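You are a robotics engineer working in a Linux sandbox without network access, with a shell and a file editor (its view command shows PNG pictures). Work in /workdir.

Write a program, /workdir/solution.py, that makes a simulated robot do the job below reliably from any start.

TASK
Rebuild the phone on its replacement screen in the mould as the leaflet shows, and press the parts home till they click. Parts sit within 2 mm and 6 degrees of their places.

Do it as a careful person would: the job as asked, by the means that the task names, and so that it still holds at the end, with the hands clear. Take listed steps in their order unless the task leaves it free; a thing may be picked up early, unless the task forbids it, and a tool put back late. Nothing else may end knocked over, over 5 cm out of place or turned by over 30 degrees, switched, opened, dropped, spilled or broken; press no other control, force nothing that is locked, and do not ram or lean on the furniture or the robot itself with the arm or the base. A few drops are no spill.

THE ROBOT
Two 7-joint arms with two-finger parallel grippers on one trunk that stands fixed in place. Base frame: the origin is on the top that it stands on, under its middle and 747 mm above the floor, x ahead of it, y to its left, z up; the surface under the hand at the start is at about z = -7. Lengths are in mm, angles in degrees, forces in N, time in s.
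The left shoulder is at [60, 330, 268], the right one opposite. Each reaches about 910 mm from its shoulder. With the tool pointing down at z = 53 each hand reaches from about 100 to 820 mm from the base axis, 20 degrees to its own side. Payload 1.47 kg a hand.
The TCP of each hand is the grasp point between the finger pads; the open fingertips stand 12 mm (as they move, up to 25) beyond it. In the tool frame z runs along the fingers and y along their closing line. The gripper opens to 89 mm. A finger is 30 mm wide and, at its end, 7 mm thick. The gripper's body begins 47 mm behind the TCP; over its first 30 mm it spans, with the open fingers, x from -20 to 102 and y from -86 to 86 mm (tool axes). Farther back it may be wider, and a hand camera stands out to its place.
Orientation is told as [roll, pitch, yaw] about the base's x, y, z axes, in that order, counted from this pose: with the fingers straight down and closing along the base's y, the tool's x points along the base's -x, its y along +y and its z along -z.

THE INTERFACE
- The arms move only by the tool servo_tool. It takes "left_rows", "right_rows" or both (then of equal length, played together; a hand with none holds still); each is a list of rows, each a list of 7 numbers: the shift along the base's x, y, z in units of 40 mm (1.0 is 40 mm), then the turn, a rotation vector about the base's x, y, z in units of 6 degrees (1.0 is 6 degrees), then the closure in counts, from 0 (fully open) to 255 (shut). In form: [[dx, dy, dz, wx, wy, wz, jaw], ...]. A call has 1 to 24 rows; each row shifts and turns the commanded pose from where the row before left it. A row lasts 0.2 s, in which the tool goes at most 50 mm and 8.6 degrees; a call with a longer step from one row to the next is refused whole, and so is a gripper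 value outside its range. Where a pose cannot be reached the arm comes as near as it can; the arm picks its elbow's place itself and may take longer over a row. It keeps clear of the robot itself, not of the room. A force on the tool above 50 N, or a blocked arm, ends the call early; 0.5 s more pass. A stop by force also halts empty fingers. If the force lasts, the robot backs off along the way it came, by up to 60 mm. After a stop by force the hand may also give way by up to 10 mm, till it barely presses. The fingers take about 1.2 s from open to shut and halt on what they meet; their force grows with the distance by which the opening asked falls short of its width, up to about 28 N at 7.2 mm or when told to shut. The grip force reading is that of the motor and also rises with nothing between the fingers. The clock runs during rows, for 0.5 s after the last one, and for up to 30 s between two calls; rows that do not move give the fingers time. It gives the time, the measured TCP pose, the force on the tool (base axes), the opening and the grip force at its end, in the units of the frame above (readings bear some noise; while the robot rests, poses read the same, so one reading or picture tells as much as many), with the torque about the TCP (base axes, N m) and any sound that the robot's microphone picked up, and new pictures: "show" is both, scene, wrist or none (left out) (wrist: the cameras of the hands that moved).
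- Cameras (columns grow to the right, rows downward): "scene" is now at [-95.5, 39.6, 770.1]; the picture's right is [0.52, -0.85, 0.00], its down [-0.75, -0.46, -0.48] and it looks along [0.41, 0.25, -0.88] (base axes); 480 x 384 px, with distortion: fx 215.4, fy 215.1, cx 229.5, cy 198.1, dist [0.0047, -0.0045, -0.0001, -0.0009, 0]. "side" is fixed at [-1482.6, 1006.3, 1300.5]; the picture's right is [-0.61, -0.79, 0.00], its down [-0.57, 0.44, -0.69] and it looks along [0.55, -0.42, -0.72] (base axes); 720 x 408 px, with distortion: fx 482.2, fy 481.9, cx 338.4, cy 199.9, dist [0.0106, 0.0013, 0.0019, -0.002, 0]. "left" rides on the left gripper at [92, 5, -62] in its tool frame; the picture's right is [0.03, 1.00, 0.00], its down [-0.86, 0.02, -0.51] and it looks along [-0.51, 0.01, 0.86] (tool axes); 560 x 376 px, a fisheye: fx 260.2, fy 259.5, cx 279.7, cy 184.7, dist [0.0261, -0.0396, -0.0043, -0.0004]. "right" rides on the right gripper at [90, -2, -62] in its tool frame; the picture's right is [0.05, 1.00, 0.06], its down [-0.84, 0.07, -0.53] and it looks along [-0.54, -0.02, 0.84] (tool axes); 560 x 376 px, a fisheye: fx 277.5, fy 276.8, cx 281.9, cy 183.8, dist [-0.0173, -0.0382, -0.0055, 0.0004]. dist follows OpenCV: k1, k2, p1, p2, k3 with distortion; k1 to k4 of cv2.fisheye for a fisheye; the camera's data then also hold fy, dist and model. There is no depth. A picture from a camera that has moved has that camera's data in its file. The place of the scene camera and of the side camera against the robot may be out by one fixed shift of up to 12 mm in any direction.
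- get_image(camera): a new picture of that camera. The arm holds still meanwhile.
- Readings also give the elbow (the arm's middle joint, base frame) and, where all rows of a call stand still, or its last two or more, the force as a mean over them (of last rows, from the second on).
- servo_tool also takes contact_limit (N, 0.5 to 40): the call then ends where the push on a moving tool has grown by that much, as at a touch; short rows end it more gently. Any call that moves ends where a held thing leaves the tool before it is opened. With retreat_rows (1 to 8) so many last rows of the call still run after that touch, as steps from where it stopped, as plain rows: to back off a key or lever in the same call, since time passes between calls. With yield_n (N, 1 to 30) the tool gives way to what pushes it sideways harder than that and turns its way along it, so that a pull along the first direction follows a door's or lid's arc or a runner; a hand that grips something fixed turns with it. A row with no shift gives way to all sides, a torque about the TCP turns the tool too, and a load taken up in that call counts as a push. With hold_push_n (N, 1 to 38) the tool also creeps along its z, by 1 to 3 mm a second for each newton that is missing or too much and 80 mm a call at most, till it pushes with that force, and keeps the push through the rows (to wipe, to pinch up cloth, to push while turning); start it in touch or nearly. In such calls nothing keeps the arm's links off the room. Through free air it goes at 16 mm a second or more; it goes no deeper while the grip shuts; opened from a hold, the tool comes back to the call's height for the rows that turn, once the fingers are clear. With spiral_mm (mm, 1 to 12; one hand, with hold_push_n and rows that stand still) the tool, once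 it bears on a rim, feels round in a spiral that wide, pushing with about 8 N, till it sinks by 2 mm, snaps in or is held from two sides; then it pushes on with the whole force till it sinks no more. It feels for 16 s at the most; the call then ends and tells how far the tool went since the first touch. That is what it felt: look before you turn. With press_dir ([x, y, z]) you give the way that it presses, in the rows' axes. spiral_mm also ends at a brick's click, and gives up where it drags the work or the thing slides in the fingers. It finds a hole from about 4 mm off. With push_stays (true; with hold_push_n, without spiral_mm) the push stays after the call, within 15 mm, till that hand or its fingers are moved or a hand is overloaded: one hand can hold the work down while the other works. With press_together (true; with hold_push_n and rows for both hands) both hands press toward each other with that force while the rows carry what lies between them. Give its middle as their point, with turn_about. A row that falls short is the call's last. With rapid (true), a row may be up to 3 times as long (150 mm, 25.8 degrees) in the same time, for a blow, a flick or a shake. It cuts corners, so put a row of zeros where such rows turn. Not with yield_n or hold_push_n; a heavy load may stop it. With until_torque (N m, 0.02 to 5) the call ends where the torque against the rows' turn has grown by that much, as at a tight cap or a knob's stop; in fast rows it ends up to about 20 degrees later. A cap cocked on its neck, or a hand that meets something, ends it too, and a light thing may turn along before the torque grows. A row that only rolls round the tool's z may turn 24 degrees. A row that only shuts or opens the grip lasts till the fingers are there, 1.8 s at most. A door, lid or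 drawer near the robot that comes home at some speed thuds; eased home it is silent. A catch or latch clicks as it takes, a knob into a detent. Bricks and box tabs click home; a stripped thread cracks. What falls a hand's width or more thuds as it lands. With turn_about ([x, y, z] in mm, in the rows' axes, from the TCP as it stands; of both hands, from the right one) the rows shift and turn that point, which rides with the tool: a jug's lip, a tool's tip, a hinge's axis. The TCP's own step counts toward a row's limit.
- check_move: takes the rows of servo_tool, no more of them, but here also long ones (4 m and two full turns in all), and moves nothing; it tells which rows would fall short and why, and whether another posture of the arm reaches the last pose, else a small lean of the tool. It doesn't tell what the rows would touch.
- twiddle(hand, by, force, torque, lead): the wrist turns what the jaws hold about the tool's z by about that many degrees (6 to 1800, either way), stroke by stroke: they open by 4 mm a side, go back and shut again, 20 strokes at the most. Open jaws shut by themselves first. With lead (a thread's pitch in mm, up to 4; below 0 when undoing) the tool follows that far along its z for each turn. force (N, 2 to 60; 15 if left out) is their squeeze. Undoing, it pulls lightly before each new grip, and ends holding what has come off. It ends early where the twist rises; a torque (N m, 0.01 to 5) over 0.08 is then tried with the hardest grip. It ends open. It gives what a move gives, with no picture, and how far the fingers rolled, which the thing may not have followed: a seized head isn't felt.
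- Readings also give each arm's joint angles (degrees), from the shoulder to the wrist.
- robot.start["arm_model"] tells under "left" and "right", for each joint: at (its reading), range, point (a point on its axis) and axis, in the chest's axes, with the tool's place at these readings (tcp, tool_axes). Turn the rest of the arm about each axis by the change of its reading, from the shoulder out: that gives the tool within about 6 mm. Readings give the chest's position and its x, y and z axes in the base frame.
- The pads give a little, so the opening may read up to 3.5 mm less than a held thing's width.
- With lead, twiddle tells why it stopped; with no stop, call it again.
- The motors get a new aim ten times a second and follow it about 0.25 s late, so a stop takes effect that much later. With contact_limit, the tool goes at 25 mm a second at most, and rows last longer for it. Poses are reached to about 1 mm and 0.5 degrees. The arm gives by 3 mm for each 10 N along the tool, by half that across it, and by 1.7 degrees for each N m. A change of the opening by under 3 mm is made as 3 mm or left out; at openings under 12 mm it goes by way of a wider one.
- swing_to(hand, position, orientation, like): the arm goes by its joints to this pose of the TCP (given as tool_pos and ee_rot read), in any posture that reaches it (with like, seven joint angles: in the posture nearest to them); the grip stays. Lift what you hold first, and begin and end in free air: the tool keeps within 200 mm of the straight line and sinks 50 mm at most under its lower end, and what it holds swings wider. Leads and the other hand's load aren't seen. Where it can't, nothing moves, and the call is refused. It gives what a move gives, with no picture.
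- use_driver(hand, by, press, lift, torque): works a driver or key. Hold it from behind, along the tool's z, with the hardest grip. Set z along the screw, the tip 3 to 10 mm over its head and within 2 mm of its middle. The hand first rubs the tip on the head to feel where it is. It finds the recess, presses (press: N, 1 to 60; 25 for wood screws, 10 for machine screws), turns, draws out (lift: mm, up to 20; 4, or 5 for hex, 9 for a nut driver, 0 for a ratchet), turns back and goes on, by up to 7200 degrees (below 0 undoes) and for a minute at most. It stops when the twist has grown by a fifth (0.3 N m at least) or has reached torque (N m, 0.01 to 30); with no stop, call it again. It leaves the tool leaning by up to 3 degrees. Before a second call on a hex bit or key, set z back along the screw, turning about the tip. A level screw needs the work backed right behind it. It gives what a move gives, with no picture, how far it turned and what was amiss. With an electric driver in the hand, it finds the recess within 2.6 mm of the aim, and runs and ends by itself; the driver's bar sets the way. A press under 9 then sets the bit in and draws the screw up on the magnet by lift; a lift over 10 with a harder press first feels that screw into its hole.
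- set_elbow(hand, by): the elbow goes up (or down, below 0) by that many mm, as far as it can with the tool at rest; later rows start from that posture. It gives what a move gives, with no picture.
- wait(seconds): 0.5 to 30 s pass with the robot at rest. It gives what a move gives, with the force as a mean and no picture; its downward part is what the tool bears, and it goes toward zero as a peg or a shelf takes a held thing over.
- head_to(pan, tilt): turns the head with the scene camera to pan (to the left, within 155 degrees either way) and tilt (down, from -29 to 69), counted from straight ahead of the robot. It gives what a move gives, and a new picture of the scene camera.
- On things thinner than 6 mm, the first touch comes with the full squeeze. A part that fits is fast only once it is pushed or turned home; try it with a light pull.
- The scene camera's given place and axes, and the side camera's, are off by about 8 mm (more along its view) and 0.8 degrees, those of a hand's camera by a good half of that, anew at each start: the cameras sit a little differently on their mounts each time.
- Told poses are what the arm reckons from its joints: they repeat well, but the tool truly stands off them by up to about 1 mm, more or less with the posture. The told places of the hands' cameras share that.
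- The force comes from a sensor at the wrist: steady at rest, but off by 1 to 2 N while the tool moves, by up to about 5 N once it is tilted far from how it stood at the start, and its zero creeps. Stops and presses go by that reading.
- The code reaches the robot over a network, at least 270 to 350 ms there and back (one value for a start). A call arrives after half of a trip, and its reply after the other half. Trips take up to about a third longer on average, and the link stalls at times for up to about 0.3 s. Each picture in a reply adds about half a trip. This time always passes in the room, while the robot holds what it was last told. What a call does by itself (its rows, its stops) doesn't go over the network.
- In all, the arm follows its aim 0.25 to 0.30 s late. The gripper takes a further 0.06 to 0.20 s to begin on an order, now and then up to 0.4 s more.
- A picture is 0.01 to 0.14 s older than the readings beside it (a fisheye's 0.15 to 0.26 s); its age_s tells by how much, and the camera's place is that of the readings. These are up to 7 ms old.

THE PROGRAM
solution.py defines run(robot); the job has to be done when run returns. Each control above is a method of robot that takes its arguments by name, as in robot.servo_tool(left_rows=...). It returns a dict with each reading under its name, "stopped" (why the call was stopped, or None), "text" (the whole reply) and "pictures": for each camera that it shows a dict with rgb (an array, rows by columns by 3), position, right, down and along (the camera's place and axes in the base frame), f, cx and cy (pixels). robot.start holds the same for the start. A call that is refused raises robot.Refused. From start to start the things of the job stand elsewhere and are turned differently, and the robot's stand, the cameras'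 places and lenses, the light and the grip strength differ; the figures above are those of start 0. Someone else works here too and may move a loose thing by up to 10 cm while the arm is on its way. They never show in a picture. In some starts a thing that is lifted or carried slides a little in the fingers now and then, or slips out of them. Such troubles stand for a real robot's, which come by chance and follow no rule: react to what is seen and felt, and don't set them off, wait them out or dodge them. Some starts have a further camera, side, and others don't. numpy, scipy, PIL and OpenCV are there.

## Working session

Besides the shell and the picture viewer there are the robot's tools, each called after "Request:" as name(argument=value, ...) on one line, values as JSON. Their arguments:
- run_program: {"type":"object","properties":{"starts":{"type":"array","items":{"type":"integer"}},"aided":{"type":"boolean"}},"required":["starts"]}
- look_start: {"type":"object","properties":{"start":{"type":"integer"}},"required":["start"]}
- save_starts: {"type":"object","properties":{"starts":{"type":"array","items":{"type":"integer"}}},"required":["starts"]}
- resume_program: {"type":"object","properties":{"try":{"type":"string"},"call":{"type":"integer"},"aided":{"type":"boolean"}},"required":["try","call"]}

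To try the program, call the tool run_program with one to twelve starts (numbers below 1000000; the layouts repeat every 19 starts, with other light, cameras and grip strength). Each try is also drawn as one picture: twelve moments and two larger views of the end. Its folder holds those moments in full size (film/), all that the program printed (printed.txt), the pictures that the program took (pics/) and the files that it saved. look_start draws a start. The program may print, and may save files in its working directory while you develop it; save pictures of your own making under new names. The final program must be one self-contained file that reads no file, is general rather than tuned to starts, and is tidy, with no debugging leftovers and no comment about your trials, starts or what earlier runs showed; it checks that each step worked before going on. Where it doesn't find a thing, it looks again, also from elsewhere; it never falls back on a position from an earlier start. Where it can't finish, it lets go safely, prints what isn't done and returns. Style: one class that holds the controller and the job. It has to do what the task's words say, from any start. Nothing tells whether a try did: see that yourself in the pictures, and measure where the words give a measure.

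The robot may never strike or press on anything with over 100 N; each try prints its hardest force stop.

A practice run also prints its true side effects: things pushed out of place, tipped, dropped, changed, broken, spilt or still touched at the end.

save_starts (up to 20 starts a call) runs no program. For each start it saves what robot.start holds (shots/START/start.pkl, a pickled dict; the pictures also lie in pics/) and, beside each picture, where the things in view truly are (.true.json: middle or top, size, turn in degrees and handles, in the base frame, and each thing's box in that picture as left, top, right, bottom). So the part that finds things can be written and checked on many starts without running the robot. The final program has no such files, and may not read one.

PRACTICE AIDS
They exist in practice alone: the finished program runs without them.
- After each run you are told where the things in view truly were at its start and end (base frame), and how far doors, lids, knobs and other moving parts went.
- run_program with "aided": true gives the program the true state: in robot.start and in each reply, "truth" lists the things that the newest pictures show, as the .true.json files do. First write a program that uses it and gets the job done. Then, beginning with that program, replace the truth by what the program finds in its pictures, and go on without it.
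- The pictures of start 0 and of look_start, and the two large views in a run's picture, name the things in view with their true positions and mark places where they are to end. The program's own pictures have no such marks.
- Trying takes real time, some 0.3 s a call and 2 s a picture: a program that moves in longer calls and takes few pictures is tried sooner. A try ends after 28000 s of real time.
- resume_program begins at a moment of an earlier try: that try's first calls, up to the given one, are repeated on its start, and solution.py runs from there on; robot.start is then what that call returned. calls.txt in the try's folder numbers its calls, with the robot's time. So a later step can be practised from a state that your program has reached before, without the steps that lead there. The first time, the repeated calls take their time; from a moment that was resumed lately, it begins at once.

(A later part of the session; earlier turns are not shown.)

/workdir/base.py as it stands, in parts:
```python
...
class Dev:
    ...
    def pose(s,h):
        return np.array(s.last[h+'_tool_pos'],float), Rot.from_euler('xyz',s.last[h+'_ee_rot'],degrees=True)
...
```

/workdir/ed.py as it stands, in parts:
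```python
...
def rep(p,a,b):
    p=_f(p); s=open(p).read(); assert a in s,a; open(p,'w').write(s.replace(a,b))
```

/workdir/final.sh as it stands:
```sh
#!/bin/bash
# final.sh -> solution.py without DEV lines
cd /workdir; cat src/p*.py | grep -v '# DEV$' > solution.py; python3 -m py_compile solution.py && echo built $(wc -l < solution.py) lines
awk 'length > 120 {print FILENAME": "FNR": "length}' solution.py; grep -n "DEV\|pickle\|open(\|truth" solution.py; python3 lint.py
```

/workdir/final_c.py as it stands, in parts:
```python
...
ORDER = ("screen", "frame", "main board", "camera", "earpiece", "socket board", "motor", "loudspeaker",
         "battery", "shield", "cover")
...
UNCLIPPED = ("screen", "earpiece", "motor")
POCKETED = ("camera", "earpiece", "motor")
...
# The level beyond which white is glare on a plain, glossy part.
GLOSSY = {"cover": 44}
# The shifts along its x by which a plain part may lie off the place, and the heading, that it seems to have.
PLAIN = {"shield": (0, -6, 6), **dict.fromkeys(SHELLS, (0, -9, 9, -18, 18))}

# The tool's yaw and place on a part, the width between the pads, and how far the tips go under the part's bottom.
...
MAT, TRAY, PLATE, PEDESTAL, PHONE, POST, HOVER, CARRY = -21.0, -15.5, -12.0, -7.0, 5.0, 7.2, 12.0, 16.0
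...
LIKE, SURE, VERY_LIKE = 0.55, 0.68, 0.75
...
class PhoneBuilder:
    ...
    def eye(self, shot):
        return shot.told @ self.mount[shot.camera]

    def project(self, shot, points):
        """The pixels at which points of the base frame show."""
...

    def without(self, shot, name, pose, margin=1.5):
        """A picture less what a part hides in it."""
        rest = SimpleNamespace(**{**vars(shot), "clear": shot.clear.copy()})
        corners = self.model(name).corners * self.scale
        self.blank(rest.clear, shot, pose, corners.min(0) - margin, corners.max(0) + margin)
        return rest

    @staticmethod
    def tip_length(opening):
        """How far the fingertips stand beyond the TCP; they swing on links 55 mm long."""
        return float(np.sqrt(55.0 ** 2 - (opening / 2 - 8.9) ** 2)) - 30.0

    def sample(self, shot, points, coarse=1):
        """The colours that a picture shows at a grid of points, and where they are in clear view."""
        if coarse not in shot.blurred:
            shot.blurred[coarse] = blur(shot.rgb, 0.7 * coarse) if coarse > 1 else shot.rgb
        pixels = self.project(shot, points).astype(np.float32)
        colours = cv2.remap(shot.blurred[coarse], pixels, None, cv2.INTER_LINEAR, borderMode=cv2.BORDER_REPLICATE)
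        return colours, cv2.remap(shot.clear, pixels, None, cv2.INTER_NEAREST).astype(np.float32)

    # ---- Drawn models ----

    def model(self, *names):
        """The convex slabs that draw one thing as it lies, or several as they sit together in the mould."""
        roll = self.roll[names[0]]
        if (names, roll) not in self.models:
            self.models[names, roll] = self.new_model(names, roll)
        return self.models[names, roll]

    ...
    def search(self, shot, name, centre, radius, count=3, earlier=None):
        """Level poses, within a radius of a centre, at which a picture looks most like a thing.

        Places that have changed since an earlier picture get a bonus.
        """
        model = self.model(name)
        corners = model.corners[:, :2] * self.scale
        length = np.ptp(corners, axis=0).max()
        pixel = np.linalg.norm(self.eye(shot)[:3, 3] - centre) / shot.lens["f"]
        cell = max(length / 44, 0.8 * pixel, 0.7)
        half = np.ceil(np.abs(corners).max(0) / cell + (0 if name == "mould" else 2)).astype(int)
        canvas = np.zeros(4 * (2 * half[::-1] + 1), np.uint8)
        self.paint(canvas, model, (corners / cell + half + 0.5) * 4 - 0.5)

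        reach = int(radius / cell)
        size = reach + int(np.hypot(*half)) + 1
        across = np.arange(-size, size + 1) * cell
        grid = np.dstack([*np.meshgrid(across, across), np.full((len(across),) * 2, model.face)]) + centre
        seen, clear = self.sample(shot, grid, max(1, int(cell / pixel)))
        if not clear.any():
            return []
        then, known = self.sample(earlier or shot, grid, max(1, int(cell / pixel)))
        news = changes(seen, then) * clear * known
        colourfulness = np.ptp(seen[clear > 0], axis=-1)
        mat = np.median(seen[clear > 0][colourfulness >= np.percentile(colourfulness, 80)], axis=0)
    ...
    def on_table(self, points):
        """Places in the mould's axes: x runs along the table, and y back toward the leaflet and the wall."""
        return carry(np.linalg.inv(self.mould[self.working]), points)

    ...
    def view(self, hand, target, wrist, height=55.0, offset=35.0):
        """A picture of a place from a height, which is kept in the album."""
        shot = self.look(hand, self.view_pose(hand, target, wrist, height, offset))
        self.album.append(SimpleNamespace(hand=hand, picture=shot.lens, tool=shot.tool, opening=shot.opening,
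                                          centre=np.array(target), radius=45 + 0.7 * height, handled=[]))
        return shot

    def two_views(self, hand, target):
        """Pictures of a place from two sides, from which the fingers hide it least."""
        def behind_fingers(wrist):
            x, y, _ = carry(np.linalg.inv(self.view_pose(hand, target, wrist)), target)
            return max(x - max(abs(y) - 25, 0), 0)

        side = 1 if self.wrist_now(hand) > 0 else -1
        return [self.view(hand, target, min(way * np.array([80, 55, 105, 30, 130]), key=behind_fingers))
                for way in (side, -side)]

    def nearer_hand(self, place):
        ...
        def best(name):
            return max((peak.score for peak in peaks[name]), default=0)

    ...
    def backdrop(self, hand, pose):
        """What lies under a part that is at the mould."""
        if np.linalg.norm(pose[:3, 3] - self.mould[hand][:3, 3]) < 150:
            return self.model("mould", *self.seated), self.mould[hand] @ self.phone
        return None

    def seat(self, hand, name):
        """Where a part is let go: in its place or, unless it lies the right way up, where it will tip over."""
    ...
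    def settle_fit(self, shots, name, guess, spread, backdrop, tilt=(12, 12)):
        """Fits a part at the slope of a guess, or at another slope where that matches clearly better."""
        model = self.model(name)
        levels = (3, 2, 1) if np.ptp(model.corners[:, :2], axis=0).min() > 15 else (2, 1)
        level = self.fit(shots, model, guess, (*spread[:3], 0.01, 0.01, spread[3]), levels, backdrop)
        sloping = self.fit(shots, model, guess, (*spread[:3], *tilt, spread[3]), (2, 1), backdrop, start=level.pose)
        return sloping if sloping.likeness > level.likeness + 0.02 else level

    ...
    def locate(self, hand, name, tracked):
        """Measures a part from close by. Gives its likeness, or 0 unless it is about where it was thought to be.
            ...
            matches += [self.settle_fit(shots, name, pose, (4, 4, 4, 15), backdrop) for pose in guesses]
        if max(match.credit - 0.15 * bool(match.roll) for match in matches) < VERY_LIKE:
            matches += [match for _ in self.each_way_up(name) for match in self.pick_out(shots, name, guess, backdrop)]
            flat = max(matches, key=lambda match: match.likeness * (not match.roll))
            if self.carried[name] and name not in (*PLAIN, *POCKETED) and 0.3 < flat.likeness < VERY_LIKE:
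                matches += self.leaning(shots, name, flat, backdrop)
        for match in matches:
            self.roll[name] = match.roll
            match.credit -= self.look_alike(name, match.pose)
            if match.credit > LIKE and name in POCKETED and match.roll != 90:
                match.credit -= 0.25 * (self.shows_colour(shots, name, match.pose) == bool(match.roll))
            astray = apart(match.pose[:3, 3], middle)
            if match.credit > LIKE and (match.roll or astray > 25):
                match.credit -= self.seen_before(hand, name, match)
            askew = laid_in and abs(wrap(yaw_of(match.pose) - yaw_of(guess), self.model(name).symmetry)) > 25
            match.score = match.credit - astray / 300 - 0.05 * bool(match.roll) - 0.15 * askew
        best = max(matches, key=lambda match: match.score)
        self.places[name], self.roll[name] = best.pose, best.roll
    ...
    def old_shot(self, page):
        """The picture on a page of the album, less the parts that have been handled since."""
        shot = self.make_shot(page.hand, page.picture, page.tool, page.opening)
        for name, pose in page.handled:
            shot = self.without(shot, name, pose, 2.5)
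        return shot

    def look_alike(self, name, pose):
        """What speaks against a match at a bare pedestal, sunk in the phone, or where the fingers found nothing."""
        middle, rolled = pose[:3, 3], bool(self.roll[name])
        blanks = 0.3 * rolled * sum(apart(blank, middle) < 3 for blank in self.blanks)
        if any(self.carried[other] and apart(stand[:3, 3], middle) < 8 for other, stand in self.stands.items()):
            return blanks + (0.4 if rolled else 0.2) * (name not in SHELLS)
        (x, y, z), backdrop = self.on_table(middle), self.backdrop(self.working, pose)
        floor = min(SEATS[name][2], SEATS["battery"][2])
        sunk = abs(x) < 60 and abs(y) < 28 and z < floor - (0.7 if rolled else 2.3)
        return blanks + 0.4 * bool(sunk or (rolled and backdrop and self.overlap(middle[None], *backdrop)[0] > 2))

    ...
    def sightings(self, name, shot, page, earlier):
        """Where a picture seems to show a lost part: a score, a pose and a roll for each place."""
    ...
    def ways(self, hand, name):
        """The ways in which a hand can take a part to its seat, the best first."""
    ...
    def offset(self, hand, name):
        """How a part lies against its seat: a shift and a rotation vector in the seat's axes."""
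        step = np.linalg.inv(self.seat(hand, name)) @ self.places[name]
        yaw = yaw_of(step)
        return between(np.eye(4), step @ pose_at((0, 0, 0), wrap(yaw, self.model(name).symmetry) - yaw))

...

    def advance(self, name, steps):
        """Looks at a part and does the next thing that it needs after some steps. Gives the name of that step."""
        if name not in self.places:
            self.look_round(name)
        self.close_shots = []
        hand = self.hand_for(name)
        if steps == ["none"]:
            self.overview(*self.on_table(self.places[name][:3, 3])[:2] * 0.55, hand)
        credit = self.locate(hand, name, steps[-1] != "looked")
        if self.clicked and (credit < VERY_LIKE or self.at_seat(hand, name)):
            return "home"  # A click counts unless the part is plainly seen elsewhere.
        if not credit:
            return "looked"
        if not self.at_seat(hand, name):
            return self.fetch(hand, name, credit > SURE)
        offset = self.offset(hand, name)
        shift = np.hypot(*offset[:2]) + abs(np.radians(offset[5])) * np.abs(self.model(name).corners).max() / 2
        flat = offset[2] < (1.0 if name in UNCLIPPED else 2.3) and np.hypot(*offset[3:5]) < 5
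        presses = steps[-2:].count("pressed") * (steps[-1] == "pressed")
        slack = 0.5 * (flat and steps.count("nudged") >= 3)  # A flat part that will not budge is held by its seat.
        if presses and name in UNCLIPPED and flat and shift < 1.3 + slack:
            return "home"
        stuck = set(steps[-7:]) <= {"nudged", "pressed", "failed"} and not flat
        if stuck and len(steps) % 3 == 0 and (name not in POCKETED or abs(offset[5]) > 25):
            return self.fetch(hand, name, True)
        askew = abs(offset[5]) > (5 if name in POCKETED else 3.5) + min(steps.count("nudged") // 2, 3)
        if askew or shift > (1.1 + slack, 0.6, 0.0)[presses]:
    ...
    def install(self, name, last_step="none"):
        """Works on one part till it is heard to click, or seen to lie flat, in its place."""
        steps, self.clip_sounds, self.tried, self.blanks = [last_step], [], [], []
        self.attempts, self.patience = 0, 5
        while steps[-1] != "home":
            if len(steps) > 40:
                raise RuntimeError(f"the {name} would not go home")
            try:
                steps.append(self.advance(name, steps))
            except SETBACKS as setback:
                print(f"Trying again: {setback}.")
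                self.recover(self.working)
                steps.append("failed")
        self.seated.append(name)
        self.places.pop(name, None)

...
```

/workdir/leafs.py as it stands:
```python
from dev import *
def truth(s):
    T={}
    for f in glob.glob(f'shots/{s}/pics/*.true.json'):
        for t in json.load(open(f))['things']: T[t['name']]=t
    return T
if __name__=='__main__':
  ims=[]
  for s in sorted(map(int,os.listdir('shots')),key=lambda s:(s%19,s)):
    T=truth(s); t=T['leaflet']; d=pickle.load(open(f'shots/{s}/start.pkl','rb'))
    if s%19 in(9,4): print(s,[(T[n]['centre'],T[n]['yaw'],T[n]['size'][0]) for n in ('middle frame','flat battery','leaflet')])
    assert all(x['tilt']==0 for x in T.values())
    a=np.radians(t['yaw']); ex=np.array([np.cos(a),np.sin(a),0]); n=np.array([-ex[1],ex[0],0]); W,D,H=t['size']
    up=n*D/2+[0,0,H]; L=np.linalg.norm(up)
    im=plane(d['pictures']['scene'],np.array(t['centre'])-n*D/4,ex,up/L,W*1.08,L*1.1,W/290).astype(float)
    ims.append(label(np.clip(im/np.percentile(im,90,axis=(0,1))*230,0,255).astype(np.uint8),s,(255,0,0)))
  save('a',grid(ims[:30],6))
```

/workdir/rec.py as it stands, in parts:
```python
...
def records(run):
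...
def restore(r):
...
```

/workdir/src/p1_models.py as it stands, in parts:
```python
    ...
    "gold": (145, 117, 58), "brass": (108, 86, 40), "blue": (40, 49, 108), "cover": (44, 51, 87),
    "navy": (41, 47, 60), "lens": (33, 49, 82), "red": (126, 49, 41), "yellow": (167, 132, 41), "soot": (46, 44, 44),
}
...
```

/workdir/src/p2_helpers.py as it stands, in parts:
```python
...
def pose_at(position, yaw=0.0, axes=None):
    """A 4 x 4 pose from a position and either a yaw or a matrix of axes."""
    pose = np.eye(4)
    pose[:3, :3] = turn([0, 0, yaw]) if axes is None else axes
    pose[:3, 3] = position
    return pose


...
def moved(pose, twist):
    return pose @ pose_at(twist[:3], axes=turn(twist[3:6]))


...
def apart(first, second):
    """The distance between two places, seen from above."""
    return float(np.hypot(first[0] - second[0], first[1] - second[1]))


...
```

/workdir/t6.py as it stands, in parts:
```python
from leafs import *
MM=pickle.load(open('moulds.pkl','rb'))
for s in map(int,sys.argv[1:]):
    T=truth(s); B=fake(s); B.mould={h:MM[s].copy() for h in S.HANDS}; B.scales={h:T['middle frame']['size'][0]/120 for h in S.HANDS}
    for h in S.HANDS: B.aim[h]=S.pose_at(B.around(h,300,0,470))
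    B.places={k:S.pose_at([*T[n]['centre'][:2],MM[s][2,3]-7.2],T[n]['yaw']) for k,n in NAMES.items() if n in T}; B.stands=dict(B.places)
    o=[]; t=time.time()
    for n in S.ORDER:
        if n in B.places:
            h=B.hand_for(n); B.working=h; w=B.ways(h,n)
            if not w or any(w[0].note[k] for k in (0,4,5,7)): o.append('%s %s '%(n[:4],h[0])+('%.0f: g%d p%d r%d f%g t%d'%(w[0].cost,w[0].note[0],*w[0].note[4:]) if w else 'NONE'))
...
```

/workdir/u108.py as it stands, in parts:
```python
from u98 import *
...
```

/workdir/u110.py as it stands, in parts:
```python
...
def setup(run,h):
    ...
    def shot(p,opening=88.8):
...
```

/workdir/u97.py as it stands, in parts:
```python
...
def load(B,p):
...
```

```bash
cd /workdir && grep -n "def records" -A26 *.py | head -60; grep -n "def mock" -A12 smoke.py
```

```text
rec.py:3:def records(run):
rec.py-4-    d=sorted(glob.glob(f'/workdir/runs/{run}*'))[0]; R=pickle.load(open(d+'/records.pkl','rb'))
rec.py-5-    idx={}
rec.py-6-    for f in sorted(glob.glob(d+'/pics/*.json')):
rec.py-7-        if 'true' not in f: idx.setdefault(tuple(np.round(json.load(open(f))['position'],1)),[]).append(f[:-5]+'.png')
rec.py-8-    keys=list(idx); K=np.array(keys)
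rec.py-9-    for r in R:
rec.py-10-        r['dir']=d; r.setdefault('gain',_G.get((run,r['hand']),np.ones(3)))
rec.py-11-        for s in r['shots']:
rec.py-12-            dd=np.linalg.norm(K-np.array(s['lens']['position']),axis=1); s['files']=[f for k in np.flatnonzero(dd<0.3) for f in idx[keys[k]]]
rec.py-13-    return R
rec.py-14-_B=fake(9)
rec.py-15-def restore(r):
rec.py-16-    B=_B; h=r['hand']; B.mount[h]=r['mount'].copy(); B.scales={k:r['scale'] for k in S.HANDS}; B.mould={k:r['mould'].copy() for k in S.HANDS}; B.phone=r['phone'].copy(); B.seated=list(r['seated']); B.working=h; B.roll={n:(r.get("roll") or 180*bool(r.get("upturned")))*(n==r["name"]) for n in S.SHAPES}; B.gain[h]=np.float32(r['gain'])
rec.py-17-    shots=[]
rec.py-18-    for s in r['shots']:
rec.py-19-        for f in s['files']:
rec.py-20-            rgb=cv2.imread(f)[...,::-1]
rec.py-21-            if int(rgb.sum())==s['total']: break
rec.py-22-        else: raise KeyError('picture missing')
rec.py-23-        shots.append(B.make_shot(h,dict(s['lens'],rgb=rgb.copy()),s['tool'],s['opening']))
rec.py-24-    return B,shots
4:def mock(B,shots,width):
5-    B.reading=dict(B.robot.start); B.reading['stopped']=None; B.reading['clock']=0
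6-    def put(h,p): B.aim[h]=p.copy(); B.reading[h+'_tool_pos']=p[:3,3].copy(); B.reading[h+'_ee_rot']=Rot.from_matrix(p[:3,:3]).as_euler('xyz',degrees=True)
7-    def play(h,poses,show=None,**k):
8-        if not poses: return True
9-        rows=np.array(B.rows_to(h,poses)); assert np.isfinite(rows).all() and np.linalg.norm(rows[:,:3],axis=1).max()<1.25 and np.linalg.norm(rows[:,3:6],axis=1).max()<8.6/6
10-        put(h,poses[-1]); B.reading[h+'_gripper_width']=max(88.8*(1-B.jaw[h]/255),width); return True
11-    def feel(h,goal,stride=1.0):
12-        hit=stride==1.0 and not width; put(h,S.raised(goal,6*hit)); return hit
13-    B.play,B.feel=play,feel; B.make_room=lambda h,p: setattr(B,'working',h); B.two_views=lambda h,t: shots; B.can_go=lambda *a: True
14-    B.shot=lambda h: shots[0]; B.record=lambda *a,**k: None; B.hand_for=lambda n: (S.PhoneBuilder.hand_for(B,n),shots[0].camera)[1]
15-    put(shots[0].camera,shots[1].tool)
16-def case(run,name,k,width=0,carried=False,times=1,snag=False):
```

```bash
cd /workdir && cat > u113.py <<'E'
from smoke import *
items=pickle.load(open('updown.pkl','rb')); cache={}; seen=set()
V=((999,2),(60,10),(70,10),(999,10))
for run,i,t in items:
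    R=cache.get(run) or cache.setdefault(run,records(run+'/')) if False else cache.setdefault(run,None) or cache.__setitem__(run,records(run)) or cache[run]
    r=R[i]; key=(run,tuple(t['centre']),tuple(np.round(np.array(r['shots'][0]['lens']['position'])/25)))
    if key in seen or r['tag']!=sys.argv[1]: continue
    seen.add(key)
    try: B,shots=restore(r)
    except KeyError: continue
    h=r['hand']; B.roll['camera']=180; model=B.model('camera'); c=np.array(t['centre'],float); z=r['mould'][2,3]
    line='%s %d z%+d'%(run[:3]+run[9:],i,c[2]-2.6-z); u,v=B.project(shots[0],c).astype(int)
    if not(0<=u<560 and 0<=v<376 and shots[0].clear[v,u]): continue
    line+=' d%d'%np.linalg.norm(B.eye(shots[0])[:3,3]-c)+' '+str(np.median(shots[0].rgb[max(v-25,0):v+25,max(u-25,0):u+25].reshape(-1,3),0).round().astype(int))
    for model.glare,model.vivid in V:
        if r['tag']=='again':
            pk=B.search(shots[0],'camera',np.r_[r['centre'][:2],z+S.TRAY],r['radius'],6,shots[1] if len(shots)>1 else None)
        else: pk=B.search(shots[0],'camera',c-(5,5,2.6),30,4)
        hit=[(k,p) for k,p in enumerate(pk) if S.apart(p.pose[:3,3],c)<7][:1]
        g=S.pose_at(c-(0,0,2.6),0); sh=shots[:1] if r['tag']=='again' else shots
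        m=max((B.settle_fit(sh,'camera',S.moved(g,(0,0,0,0,0,y)),(4,4,4,12),B.backdrop(h,g)) for y in (0,30,60)),key=lambda m:m.credit)
        line+=' | %s %.2f e%.0f'%(hit[0][0] if hit else '-',m.credit,S.apart(m.pose[:3,3],c))
    print(line,flush=True)
E
(python3 u113.py again > o1.txt 2>&1 & python3 u113.py locate > o2.txt 2>&1; wait); cat o1.txt; echo; cat o2.txt
```

```text
048113 27 z-21 d273 [ 62 127 155] | 0 0.85 e1 | 0 0.83 e1 | 0 0.83 e1 | 0 0.79 e1
048120 29 z-21 d146 [ 44  86 118] | 0 0.81 e0 | 0 0.82 e0 | 0 0.82 e0 | 0 0.80 e0
048120 30 z-21 d150 [ 45  90 119] | 0 0.81 e0 | 0 0.80 e1 | 0 0.80 e1 | 0 0.80 e0
048120 32 z-21 d363 [ 50 106 147] | - 0.83 e1 | - 0.84 e1 | - 0.83 e1 | - 0.84 e1
0623005 31 z+4 d119 [50 55 47] | 4 0.55 e1 | - 0.70 e1 | - 0.65 e3 | - 0.66 e1
0623005 37 z+4 d232 [82 71 51] | - 0.54 e4 | - 0.66 e4 | - 0.68 e4 | - 0.76 e4
0623005 78 z+4 d226 [164 130 118] | - 0.30 e2 | 5 0.43 e2 | - 0.40 e2 | - 0.60 e1
0623005 112 z+4 d265 [112 101  82] | - 0.67 e1 | - 0.68 e2 | - 0.76 e2 | - 0.79 e1
0623005 184 z+4 d263 [100  90  68] | - 0.71 e2 | - 0.72 e2 | - 0.71 e2 | - 0.76 e2
0713992 25 z-21 d308 [ 41 111 134] | 0 0.94 e1 | 0 0.95 e1 | 0 0.95 e1 | 0 0.95 e1
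0713993 26 z+4 d215 [146 131 113] | 4 0.83 e1 | - 0.59 e1 | - 0.61 e1 | - 0.62 e1
0713993 27 z+4 d126 [77 66 44] | - 0.91 e1 | - 0.74 e1 | - 0.74 e1 | - 0.84 e1
0713993 35 z-21 d272 [183 172 166] | 0 0.90 e0 | 0 0.60 e1 | 0 0.59 e1 | 0 0.52 e0
0713994 27 z-21 d291 [ 41  97 120] | 0 0.83 e1 | 0 0.82 e1 | 0 0.82 e1 | 0 0.80 e1
0713994 29 z-21 d312 [ 39  93 109] | 0 0.75 e1 | 0 0.85 e0 | 0 0.84 e0 | 0 0.76 e1
0713996 23 z-21 d323 [145 138 132] | 0 0.96 e0 | 0 0.79 e1 | 0 0.80 e1 | 0 0.91 e1
0713996 27 z-21 d344 [152 144 139] | - 0.90 e0 | - 0.81 e1 | - 0.81 e1 | 4 0.88 e0
0713996 52 z-21 d358 [169 160 154] | - 0.91 e1 | - 0.81 e1 | - 0.74 e2 | - 0.88 e1
0713996 54 z-21 d330 [145 138 132] | - 0.92 e1 | - 0.79 e1 | - 0.79 e1 | - 0.88 e1

0400 9 z-21 d146 [41 69 86] | 0 0.86 e1 | 0 0.86 e1 | 0 0.86 e1 | 0 0.86 e1
0400 12 z-21 d147 [42 73 92] | 0 0.85 e0 | 0 0.85 e0 | 0 0.85 e0 | 0 0.85 e0
04021 12 z-21 d135 [ 38  84 141] | 0 0.86 e0 | 0 0.85 e0 | 0 0.85 e0 | 0 0.85 e0
04021 15 z+11 d123 [ 98  96 110] | - -0.24 e1 | - -0.10 e0 | - -0.10 e0 | - -0.20 e1
04028 9 z-21 d137 [ 47  91 150] | 0 0.83 e0 | 0 0.67 e0 | 0 0.63 e0 | 0 0.61 e0
04028 12 z-21 d137 [ 39  86 142] | 0 0.90 e1 | 0 0.89 e1 | 0 0.89 e1 | 0 0.89 e1
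04028 15 z-21 d136 [ 44  90 142] | 0 0.91 e1 | 0 0.91 e1 | 0 0.94 e1 | 0 0.91 e1
04028 21 z-11 d128 [40 82 88] | 0 0.79 e1 | 1 0.74 e1 | 0 0.73 e1 | 0 0.75 e1
04121 12 z-21 d134 [ 39  79 125] | 0 0.89 e1 | 0 0.88 e1 | 0 0.88 e1 | 0 0.88 e1
04121 15 z-21 d135 [ 47  95 147] | 0 0.81 e0 | 0 0.50 e0 | 0 0.45 e0 | 0 0.53 e0
04123 9 z-21 d140 [28 68 75] | 0 0.87 e1 | 0 0.86 e1 | 0 0.86 e1 | 0 0.86 e1
04129 12 z-20 d135 [ 45  82 118] | 0 0.81 e1 | 0 0.63 e1 | 0 0.57 e1 | 0 0.54 e1
04129 18 z-20 d134 [39 67 89] | 0 0.88 e1 | 0 0.88 e1 | 0 0.88 e1 | 0 0.89 e1
04129 21 z-20 d135 [ 37  71 107] | 0 0.87 e1 | 0 0.86 e1 | 0 0.86 e1 | 0 0.86 e1
04129 24 z-20 d135 [35 65 85] | 0 0.89 e1 | 0 0.90 e1 | 0 0.90 e1 | 0 0.90 e1
047114 9 z-14 d127 [62 61 65] | 0 0.67 e0 | 0 0.65 e0 | 0 0.64 e0 | 0 0.64 e0
048113 33 z-20 d146 [ 49 116 137] | 0 0.79 e0 | 0 0.76 e0 | 0 0.76 e0 | 0 0.71 e0
048120 24 z-21 d146 [ 32  69 109] | 0 0.85 e0 | 0 0.85 e0 | 0 0.85 e0 | 0 0.85 e0
048120 34 z-21 d150 [ 44  88 136] | 0 0.81 e0 | 0 0.83 e0 | 0 0.82 e0 | 0 0.82 e0
0623005 24 z+4 d123 [46 46 43] | 0 0.65 e1 | 1 0.80 e1 | 1 0.81 e1 | - 0.82 e1
0623005 26 z+4 d118 [40 39 32] | 3 0.43 e0 | 1 0.66 e0 | - 0.68 e0 | - 0.72 e0
0623005 27 z+4 d117 [44 52 39] | 0 0.50 e0 | 0 0.67 e0 | 0 0.70 e0 | 0 0.76 e0
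0623005 29 z+4 d117 [35 32 26] | 2 0.46 e3 | 0 0.68 e0 | 0 0.70 e0 | 1 0.72 e0
0713992 26 z-21 d142 [27 67 79] | 0 0.87 e1 | 0 0.87 e1 | 0 0.87 e1 | 0 0.87 e1
0713993 28 z+4 d115 [102  84  59] | 3 0.78 e1 | - 0.61 e1 | 3 0.63 e1 | 3 0.69 e1
0713993 30 z+4 d114 [104  82  54] | 3 0.46 e1 | - 0.53 e1 | - 0.61 e1 | - 0.33 e1
0713993 41 z-21 d133 [122 120 116] | 0 0.90 e0 | 0 0.42 e1 | 0 0.41 e1 | 0 0.55 e0
0713994 34 z-21 d136 [34 85 97] | 0 0.79 e0 | 0 0.80 e0 | 0 0.79 e0 | 0 0.78 e0
0713996 24 z-21 d184 [138 131 127] | 0 0.90 e1 | 0 0.91 e1 | 0 0.91 e1 | 0 0.94 e1
0713996 36 z-21 d195 [108 105 104] | - 0.76 e0 | - 0.90 e0 | - 0.90 e0 | - 0.91 e0
0713996 37 z-21 d198 [119 112 108] | 0 0.74 e0 | 0 0.88 e1 | 0 0.91 e0 | 2 0.91 e0
0713996 39 z-21 d198 [113 106 102] | 0 0.76 e0 | 0 0.89 e0 | 0 0.89 e0 | 1 0.89 e1
```

```bash
cd /workdir && grep -n "def __init__" -A45 src/p2_helpers.py; python3 - <<'E'
from ed import *
rep('p3','''        Places that have changed since an earlier picture get a bonus.
        """
        model = self.model(name)
        corners''','''        Places that have changed since an earlier picture get a bonus.
        """
        models = [self.model(name)]
        if self.shows_dark_side(name):
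            models.append(SimpleNamespace(**{**vars(models[0]), **BY_TINT}))
        return [peak for model in models for peak in self.scan(shot, model, centre, radius, count, earlier)]

    def shows_dark_side(self, name):
        """Tells whether a part lies with a face up that is as dark as the rests."""
        return name == "camera" and self.roll[name] == 180

    def scan(self, shot, model, centre, radius, count, earlier):
        """Slides a model's top view over a picture at every heading, and gives the places where it fits best."""
        corners''')
rep('p3','(0 if name == "mould" else 2)','(0 if length > 150 else 2)')
rep('p1b','''GLOSSY = {"cover": 44}
''','''GLOSSY = {"cover": 44}
# The same two figures for a dark face on a dark rest, which only its tint gives away.
BY_TINT = {"vivid": 10.0, "glare": 60}
''')
rep('p5','''            match.credit -= self.look_alike(name, match.pose)
            if match.credit > LIKE and name in POCKETED''','''            faint = self.shows_dark_side(name) and abs(self.on_table(match.pose[:3, 3])[2] - TRAY) < 3
            match.credit += 0.15 * faint - self.look_alike(name, match.pose)
            if match.credit > LIKE and name in POCKETED''')
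rep('p1','"soot": (46, 44, 44)','"soot": (50, 48, 48)')
E
./build.sh; cat > u114.py <<'E'
from u110 import *
from types import SimpleNamespace as N
h='left'; B,P,shot=setup('085_start6004',h); z=B.mould[h][2,3]
B.seated=list(S.ORDER[:3]); B.carried['camera']=B.carried['main board']=True
B.stands={'camera':S.pose_at((214,-66,z-7),-93),'main board':S.pose_at((267,38,z-7),-52)}
B.trails['camera']=list(np.linspace((300,230,z),(214,-66,z),14)); B.misses['camera']=[]; B.blanks=[]
def page(e,c,r): s=shot(P[e]); return N(hand=h,picture=s.lens,tool=s.tool,opening=88.8,centre=np.r_[c,z-7],radius=r,handled=list(B.stands.items()))
cases=((245,225,(250,15),164),(251,177,(267,38),83),(254,229,(214,-66),83),(263,61,(295,85),164))
B.album=[page(*c[1:]) for c in (cases[3],cases[1],cases[0],cases[2])]; B.last_seen['camera']=4
import time
for n,e,c,r in cases:
    p=page(e,c,r); t0=time.time(); L=sorted(B.sightings('camera',shot(P[n]),p,B.old_shot(p)),key=lambda s:-s[0])
    print(n,'%.0fs'%(time.time()-t0),[(round(float(s),2),*q[:2,3].round().astype(int).tolist(),ro) for s,q,ro in L[:4]])
for pair in ((345,347),(396,398),(288,291)):
    B.places={'camera':S.pose_at((254,52,z+S.TRAY),0)}; B.roll['camera']=180; B.two_views=lambda *a:[shot(P[n]) for n in pair]; B.misses['camera']=[]
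    for p in B.album: p.handled=list(B.stands.items())
    print(B.locate(h,'camera',False))
    w=B.ways(h,'camera')[:3]; print([(k.note,round(k.risk,1)) for k in w])
E
time python3 u114.py
```

```text
116:    def __init__(self, robot):
117-        self.robot = robot
118-        self.reading = robot.start
119-        self.aim = {hand: self.tool(hand) for hand in HANDS}
120-        self.jaw = {hand: 0 for hand in HANDS}
121-        self.scales = {hand: 1.0 for hand in HANDS}
122-        self.mount = {camera: np.eye(4) for camera in HANDS + ("scene",)}
123-        self.gain = {camera: np.ones(3, np.float32) for camera in self.mount}
124-        self.models = {}
125-        self.mould = {}
126-        self.phone = np.eye(4)
127-        self.places = {}
128-        self.stands = {}
129-        self.row_heading = 0.0
130-        self.rises = {}
131-        self.rest_rise = 0.0
132-        self.album = []
133-        self.close_shots = []
134-        self.last_seen = {name: 0 for name in ORDER}
135-        self.trails = {name: [] for name in ORDER}
136-        self.misses = {name: [] for name in ORDER}
137-        self.roll = {name: 0 for name in SHAPES}
138-        self.carried = {name: False for name in ORDER}
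139-        self.seated = []
140-        self.attempts = 0
141-        self.patience = 5
142-        self.tried = []
143-        self.blanks = []
144-        self.clip_sounds = []
145-        self.working = HANDS[0]
146-        self.records = []  # DEV
147-        self.drift = []  # DEV
148-
149-    @property
150-    def scale(self):
151-        """The size of the phone against its drawing, as the working hand measures it."""
152-        return self.scales[self.working]
153-
154-    @property
155-    def clicked(self):
156-        """Tells whether the part at work has been heard to click, and not to pop out again since."""
157-        return bool(self.clip_sounds) and self.clip_sounds[-1] != "pop"
scene [294. 296.  15.] -90 0.93
0.95 0.92 0.95 0.94 0.94 0.94 [293.6  283.98   4.09] -90.74 [ 3.02  0.21  0.1  -0.05 -0.26  0.36] 0.9906 0.86
245 4s [(0.64, 262, 53, 180), (0.58, 247, 48, 180), (0.31, 213, 116, 180), (0.13, 166, 45, 90)]
251 3s [(0.51, 262, 53, 180), (0.48, 253, 54, 180), (0.37, 288, 49, 180), (0.24, 303, 1, 180)]
254 3s [(0.21, 273, -22, 180), (-0.03, 192, -103, 180), (-0.03, 192, -103, 180), (-0.06, 179, -63, 180)]
263 6s [(0.92, 309, 280, 0), (0.91, 282, 283, 0), (0.9, 310, 279, 180), (0.86, 309, 295, 180)]
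 locate camera left 180 {0: np.float64(0.05), 90: np.float64(0.23), 180: np.float64(0.63)} 14 off guess [ 0.2 -1.1  3.9 -0.  -0.  13.1] z -11.64
0.6195538663991376
[((1, 0, 13, 0, 0, 0, 0.1, 0), np.float64(0.0)), ((1, 180, 13, 180, 0, 0, 0.1, 0), np.float64(0.0)), ((0, 180, 13, 270, 0, 0, 0.1, 0), np.float64(0.0))]
 locate camera left 180 {0: np.float64(0.11), 90: np.float64(0.24), 180: np.float64(0.65)} 14 off guess [-0.  -0.3  2.7 -0.  -0.   2.8] z -12.79
0.6488304026367687
[((1, 0, 13, 0, 0, 0, 0.1, 0), np.float64(0.0)), ((1, 180, 13, 180, 0, 0, 0.1, 0), np.float64(0.0)), ((0, 180, 13, 270, 0, 0, 0.1, 0), np.float64(0.0))]
 locate camera left 180 {0: np.float64(0.01), 90: np.float64(0.2), 180: np.float64(0.87)} 17 off guess [ 8.7  0.2  2.2 -2.6 -1.  15.2] z -13.27
0.8666305672944777
[((1, 0, 13, 0, 0, 0, 0.1, 0), np.float64(0.0)), ((1, 180, 13, 180, 0, 0, 0.1, 0), np.float64(0.0)), ((0, 180, 13, 270, 0, 0, 0.1, 0), np.float64(0.0))]
real	0m45.861s
user	0m45.733s
sys	0m0.205s
```

```bash
cd /workdir && python3 - <<'E'
from ed import *
rep('p5','''            faint = self.shows_dark_side(name) and abs(self.on_table(match.pose[:3, 3])[2] - TRAY) < 3
            match.credit += 0.15 * faint - self.look_alike(name, match.pose)
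''','''            match.credit += 0.15 * self.blends_in(name, match.pose) - self.look_alike(name, match.pose)
''')
rep('p5','''    def look_alike(self, name, pose):''','''    def blends_in(self, name, pose):
        """Tells whether a part lies dark side up on a dark rest, where it can only match faintly."""
        x, _, z = self.on_table(pose[:3, 3])
        return self.shows_dark_side(name) and abs(x) > 90 and abs(z - TRAY) < 4

    def look_alike(self, name, pose):''')
rep('p5','''        """Pictures of a place from two sides, from which the fingers hide it least."""''','''        """Pictures of a place from two sides where the fingers hide it least; the sides vary after many looks."""''')
rep('p5','''        return [self.view(hand, target, min(way * np.array([80, 55, 105, 30, 130]), key=behind_fingers))
                for way in (side, -side)]
''','''        wrists = np.r_[np.roll([80, 55, 105], max(self.looks - 4, 0)), 30, 130]
        self.looks += 1
        return [self.view(hand, target, min(way * wrists, key=behind_fingers)) for way in (side, -side)]
''')
rep('p2','''        self.attempts = 0
''','''        self.looks = 0
        self.attempts = 0
''')
rep('p6','''        self.attempts, self.patience = 0, 5
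        print("=="''','''        self.looks, self.attempts, self.patience = 0, 0, 5
        print("=="''')
rep('p6','''        flat = offset[2] < (1.0 if name in UNCLIPPED else 2.3) and np.hypot(*offset[3:5]) < 5
''','''        flat = self.lies_flat(name, offset, steps.count("pressed"))
''')
rep('p6','''    def advance(self, name, steps):''','''    @staticmethod
    def lies_flat(name, offset, presses):
        """Tells whether a part is down in its seat. A loose part gets more leeway as press after press is in vain."""
        leeway = np.clip(presses - 2, 0, 3) * (name in UNCLIPPED)
        height = 1.0 + 0.2 * leeway if name in UNCLIPPED else 2.3
        return bool(offset[2] < height and np.hypot(*offset[3:5]) < 5 + 3 * leeway)

    def advance(self, name, steps):''')
E
./build.sh; sed -i 's/^\(.*\)print(pair,round(c,2),B.offset(h,.motor.),/\1print(pair,round(c,2),[B.lies_flat("motor",B.offset(h,"motor"),k) for k in (2,3,4,5)],B.offset(h,"motor"),/' u108.py; (python3 u108.py > o1.txt 2>&1 & python3 smoke.py > o2.txt 2>&1; wait); cut -c1-130 o1.txt; tail -25 o2.txt | cut -c1-200; grep -n '"frame"' -A22 src/p1_models.py | head -30;  grep -n '"motor"' -A5 src/p1_models.py
```

```text
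0.91 0.93 0.96 0.86 0.9 0.85 [186.19 232.85  13.2 ] -92.71 [ 0.81 -3.43 -4.94 -0.1  -0.02  0.26] 1.0167 0.79
(403, 404) 0.84 [True, True, True, True] [ 0.74  0.49  0.81  0.    0.   -0.09] [-0.08  0.04  0.02] [186.47 233.17  13.24] [array([
(418, 419) 0.84 [True, True, True, True] [ 0.67  0.39  0.54  0.    0.   -0.08] [-0.06 -0.01  0.04] [186.37 233.03  13.25]  [1.0, 1
(629, 630) 0.85 [False, False, False, True] [ 0.37  1.33  0.9  11.15 -0.17  0.22] [-0.09 -0.03  0.12] [186.24 232.98  13.1 ] [arra
(640, 641) 0.88 [False, False, False, True] [-0.4   0.64  0.69 11.48  2.84  0.32] [-0.1  -0.02  0.12] [186.23 233.15  13.08]  [1.0
(654, 655) 0.85 [False, True, True, True] [ 0.69  0.44  1.1   7.62 -1.67  0.31] [-0.05 -0.01  0.09] [186.17 233.25  13.12]  [1.0, 
(664, 665) 0.84 [False, True, True, True] [ 0.7   0.5   1.04  6.64  2.95 -0.07] [-0.11 -0.02  0.1 ] [186.29 232.97  13.1 ]  [1.0, 
(678, 679) 0.8 [False, False, True, True] [ 0.88  0.65  1.36  6.19  3.92 -0.19] [-0.17  0.03  0.12] [186.39 233.02  13.15]  [1.0, 
(688, 689) 0.86 [False, False, True, True] [ 0.1   0.56  1.22  8.73  4.59 -0.26] [-0.13  0.03  0.12] [186.42 232.95  13.21]  [1.0,
(701, 702) 0.83 [False, True, True, True] [0.84 0.64 1.12 7.02 1.91 0.13] [-0.14  0.03  0.1 ] [186.56 233.06  13.08]  [1.0, 1.0]
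(713, 714) 0.83 [False, False, True, True] [ 0.82  0.61  1.2   6.64  2.86 -0.31] [-0.15 -0.03  0.12] [186.34 233.03  13.2 ]  [1.0,
(1093, 1094) 0.88 [False, False, True, True] [-0.15  0.56  0.9   9.58  3.99 -0.3 ] [-0.1  -0.01  0.1 ] [186.35 233.09  13.17]  [1.
(1107, 1108) 0.83 [False, False, True, True] [ 0.74  0.89  1.12  9.49  2.31 -0.25] [-0.1   0.04  0.11] [186.42 233.11  13.22]  [1.
053_start1034 main board 0 -> laid in | locate main board left {0: np.float64(0.87)} 2 off guess [ 0.7 -0.3 1.1 -0. 0. 1.6] z -6.36 / way left (0, 180, 0, 0, 0, 0, 13.2, 13) 8.6 risk 0.0 r 339 160
053_start1034 camera 1 -> pressed | locate camera right {0: np.float64(0.87), 90: np.float64(0.04), 180: np.float64(0.18)} 6 off gu / offset [-0.43 0.47 1.99 0. 0. 1.71] phone [-0.01 -0.12 -0.07]
053_start1034 camera 3 -> pressed | locate camera right {0: np.float64(0.86), 90: np.float64(-0.11), 180: np.float64(0.22)} 6 off g / offset [-0.03 0. 2.31 0. 0. -3.36] phone [ 0.01 -0.18 -0.3 ]
053_start1031 camera 1 -> nudged | locate camera right {0: np.float64(0.88), 90: np.float64(0.04), 180: np.float64(0.31)} 6 off gu / offset [-0.01 2.03 2.02 -0. 0. -0.33] phone [-0.16 0.08 0.09]
053_start1034 camera 8 -> looked | locate camera right {0: np.float64(0.56), 90: np.float64(0.09), 180: np.float64(0.39)} 6 off gu / 
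053_start1030 motor 0 -> the fingers missed the motor | locate motor right {0: np.float64(0.93)} 2 off guess [ 1.2 1.2 -0.9 0. -0. -1.2] z -8.17 / way right (0, 180, 0, 0, 0, 0, 4.4, 0) 2.2 risk 0.0 r
053_start1030 motor 2 -> laid in | locate motor right 180 {0: np.float64(0.08), 90: np.float64(0.41), 180: np.float64(0.86)} 16 of / way right (0, 180, 9, 150, 0, 0, 0.0, 0) 0.7 risk 0.0 r 318 365
053_start1031 motor 0 -> looked | locate motor left {0: np.float64(0.02)} 4 off guess [ -4.3 -12.1 -10. 0. -0. -0.4] z -16.39 / 
053_start1031 motor 0 -> laid in | locate motor left 180 {0: np.float64(0.02), 90: np.float64(0.66), 180: np.float64(0.92)} 16 off / way left (0, 0, 0, 0, 0, 0, 0.0, 0) 0.7 risk 0.0 r 444 246
36:    "frame": [
37-        ("black", -60, 60, -28.5, 28.5, 0, 1.2, 7.5),
38-        ("steel", -59, 59, -27.5, 27.5, 1.2, 1.2, 6.5),
39-        ("grey", -25, 5.6, 9.4, 18.6, 1.2, 1.2, 0),
40-        ("grey", -28.9, 1.8, -18.6, -9.4, 1.2, 1.2, 0),
41-        ("amber", -35.8, 22.3, -3.3, 3.3, 1.2, 1.2, 0),
42-        ("black", -60, 60, -28.5, 28.5, 1.2, 3.2, 7.5, 1.0),
43-        ("black", -37.7, -36.5, -26, 26, 1.2, 3.5, 0),
44-        ("black", 22.9, 24.1, -26, 26, 1.2, 3.5, 0),
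45-        ("black", -36.5, -24.5, 24, 25, 1.2, 3.5, 0),
46-        ("black", -36.5, -24.5, -25, -24, 1.2, 3.5, 0),
47-        ("black", 10.8, 22.9, 24, 25, 1.2, 3.5, 0),
48-        ("black", 10.8, 22.9, -25, -24, 1.2, 3.5, 0),
49-        ("black", -53.2, -40.4, -26.4, -13.6, 1.2, 2.9, 6.4, 0.8),
50-        ("black", -56.5, -38.9, -12.8, -12, 1.2, 2.9, 0),
51-        ("black", 43.7, 44.5, -8, 27, 1.2, 2.9, 0),
52-        ("black", 44.5, 53.5, 22.4, 23.2, 1.2, 2.9, 0),
53-        ("black", 44.5, 56.5, 9.7, 10.5, 1.2, 2.9, 0),
54-        ("black", 56.3, 57.1, 10, 20.5, 1.2, 2.9, 0),
55-        ("black", 44.5, 56.4, 7.5, 8.3, 1.2, 2.9, 0),
56-        ("black", 44.5, 56.4, -8.3, -7.5, 1.2, 2.9, 0),
57-        ("black", 47.1, 47.9, -7.5, 7.5, 1.2, 2.9, 0),
58-        ("black", 55.6, 56.4, -7.5, 7.5, 1.2, 2.9, 0),
89:    "motor": [
90-        ("steel", -4.85, 4.85, -4.85, 4.85, 0, 3, 4.85),
91-        ("yellow", -3.7, 3.7, -3.7, 3.7, 3, 3, 3.7),
92-    ],
93-    "loudspeaker": [
94-        ("black", -8.6, 8.6, -16.4, 16.4, 0, 2.8, 1.2),
```

```bash
cd /workdir && python3 - <<'E'
import glob,re,collections
C=collections.Counter(); L=[]
for f in sorted(glob.glob('runs/0[5-8]*/log.txt')):
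    for sec in open(f).read().split('== ')[1:]:
        n=sec.split()[0]
        if n in('motor','earpiece','screen'):
            k=sec.count('pressed ['); C[n,min(k,6)]+=1
            if k>=3: L.append((f.split('/')[1],n,k,[x for x in re.findall(r'offset \[(.*?)\]',sec)]))
print(sorted(C.items()))
import numpy as np
for r,n,k,o in L:
    o=np.array([[float(v) for v in x.split()] for x in o]); print(r,n,k,' '.join('%.1f/%.1f/%d'%(np.hypot(*x[:2]),x[2],np.hypot(*x[3:5])) for x in o[:16]))
E
timeout 400 python3 t6.py 3 | tail -8 | cut -c1-200
```

```text
[(('earpiece', 0), 39), (('earpiece', 1), 63), (('motor', 0), 38), (('motor', 1), 54), (('motor', 2), 2), (('motor', 3), 1), (('motor', 6), 2), (('screen', 1), 90)]
050_start1005 motor 3 0.2/0.2/0 1.7/-3.8/0 1.3/-3.8/0 1.3/-3.5/0 1.5/-4.5/0 1.0/-2.8/0 2.0/-5.2/0 2.9/-7.2/0 2.4/-6.0/0 0.8/-0.4/1 0.7/-0.2/0
053_start1020 motor 8 0.5/0.1/0 1.3/0.3/0 0.6/0.5/0 1.5/0.5/0 0.7/0.5/0 1.4/0.6/0 1.5/0.8/0 0.7/0.5/0 1.5/0.6/0 0.4/0.4/0 1.4/0.4/0 0.8/0.4/0 1.5/0.6/0 0.1/0.2/0 1.4/0.4/0 0.4/0.4/0
062_start3015 motor 6 0.8/1.0/0 0.6/1.0/0 1.0/1.1/0 0.5/1.1/6 0.7/1.0/6 0.8/1.2/6 1.0/1.2/6 0.8/0.7/0 0.9/1.0/0 0.6/1.1/7 0.7/0.8/7 0.1/1.1/0 0.6/0.6/0
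3 16s fram l 1: g2 f0 t0
```

```bash
cd /workdir && ls runs | tail -2 && ./final.sh; diff final_c.py solution.py; python3 -m pyflakes solution.py 2>&1 | head; python3 -c "import ast;ast.parse(open('solution.py').read())"; grep -n "DEV\|truth\|open(\|pickle" solution.py; awk 'length>120' solution.py | wc -l; grep -c Traceback o2.txt; cp solution.py final_d.py; rm -rf src_final_d; cp -r src src_final_d
```

```text
085_start6021
085_start6022
built 1947 lines
stored never read {None}
undefined set()
2 prints
20c20
<     "navy": (41, 47, 60), "lens": (33, 49, 82), "red": (126, 49, 41), "yellow": (167, 132, 41),
---
>     "navy": (41, 47, 60), "lens": (33, 49, 82), "red": (126, 49, 41), "yellow": (167, 132, 41), "soot": (50, 48, 48),
84c84
<         ("rest", -5.1, 5.1, -5.1, 5.1, 0, 1.1, 0.3),
---
>         ("soot", -5.1, 5.1, -5.1, 5.1, 0, 1.1, 0.3),
156a157,158
> # The same two figures for a dark face on a dark rest, which only its tint gives away.
> BY_TINT = {"vivid": 10.0, "glare": 60}
297c299
<     return 1.1 * cross / np.sqrt((first + 0.1 * second) * (second + 0.1 * first) + 1e-6)
---
>     return 1.1 * cross / np.sqrt((first + 0.1 * second) * (second + 0.1 * first) + 0.5)
345a348
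>         self.looks = 0
646c649,659
<         model = self.model(name)
---
>         models = [self.model(name)]
>         if self.shows_dark_side(name):
>             models.append(SimpleNamespace(**{**vars(models[0]), **BY_TINT}))
>         return [peak for model in models for peak in self.scan(shot, model, centre, radius, count, earlier)]
> 
>     def shows_dark_side(self, name):
>         """Tells whether a part lies with a face up that is as dark as the rests."""
>         return name == "camera" and self.roll[name] == 180
> 
>     def scan(self, shot, model, centre, radius, count, earlier):
>         """Slides a model's top view over a picture at every heading, and gives the places where it fits best."""
651c664
<         half = np.ceil(np.abs(corners).max(0) / cell + (0 if name == "mould" else 2)).astype(int)
---
>         half = np.ceil(np.abs(corners).max(0) / cell + (0 if length > 150 else 2)).astype(int)
973c986
<         """Pictures of a place from two sides, from which the fingers hide it least."""
---
>         """Pictures of a place from two sides where the fingers hide it least; the sides vary after many looks."""
979,980c992,994
<         return [self.view(hand, target, min(way * np.array([80, 55, 105, 30, 130]), key=behind_fingers))
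<                 for way in (side, -side)]
---
>         wrists = np.r_[np.roll([80, 55, 105], max(self.looks - 4, 0)), 30, 130]
>         self.looks += 1
>         return [self.view(hand, target, min(way * wrists, key=behind_fingers)) for way in (side, -side)]
1212c1226
<             match.credit -= self.look_alike(name, match.pose)
---
>             match.credit += 0.15 * self.blends_in(name, match.pose) - self.look_alike(name, match.pose)
1242a1257,1261
>     def blends_in(self, name, pose):
>         """Tells whether a part lies dark side up on a dark rest, where it can only match faintly."""
>         x, _, z = self.on_table(pose[:3, 3])
>         return self.shows_dark_side(name) and abs(x) > 90 and abs(z - TRAY) < 4
> 
1842a1862,1868
>     @staticmethod
>     def lies_flat(name, offset, presses):
>         """Tells whether a part is down in its seat. A loose part gets more leeway as press after press is in vain."""
>         leeway = np.clip(presses - 2, 0, 3) * (name in UNCLIPPED)
>         height = 1.0 + 0.2 * leeway if name in UNCLIPPED else 2.3
>         return bool(offset[2] < height and np.hypot(*offset[3:5]) < 5 + 3 * leeway)
> 
1860c1886
<         flat = offset[2] < (1.0 if name in UNCLIPPED else 2.3) and np.hypot(*offset[3:5]) < 5
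---
>         flat = self.lies_flat(name, offset, steps.count("pressed"))
1879c1905
<         self.attempts, self.patience = 0, 5
---
>         self.looks, self.attempts, self.patience = 0, 0, 5
python3.13: No module named pyflakes
0
0
```

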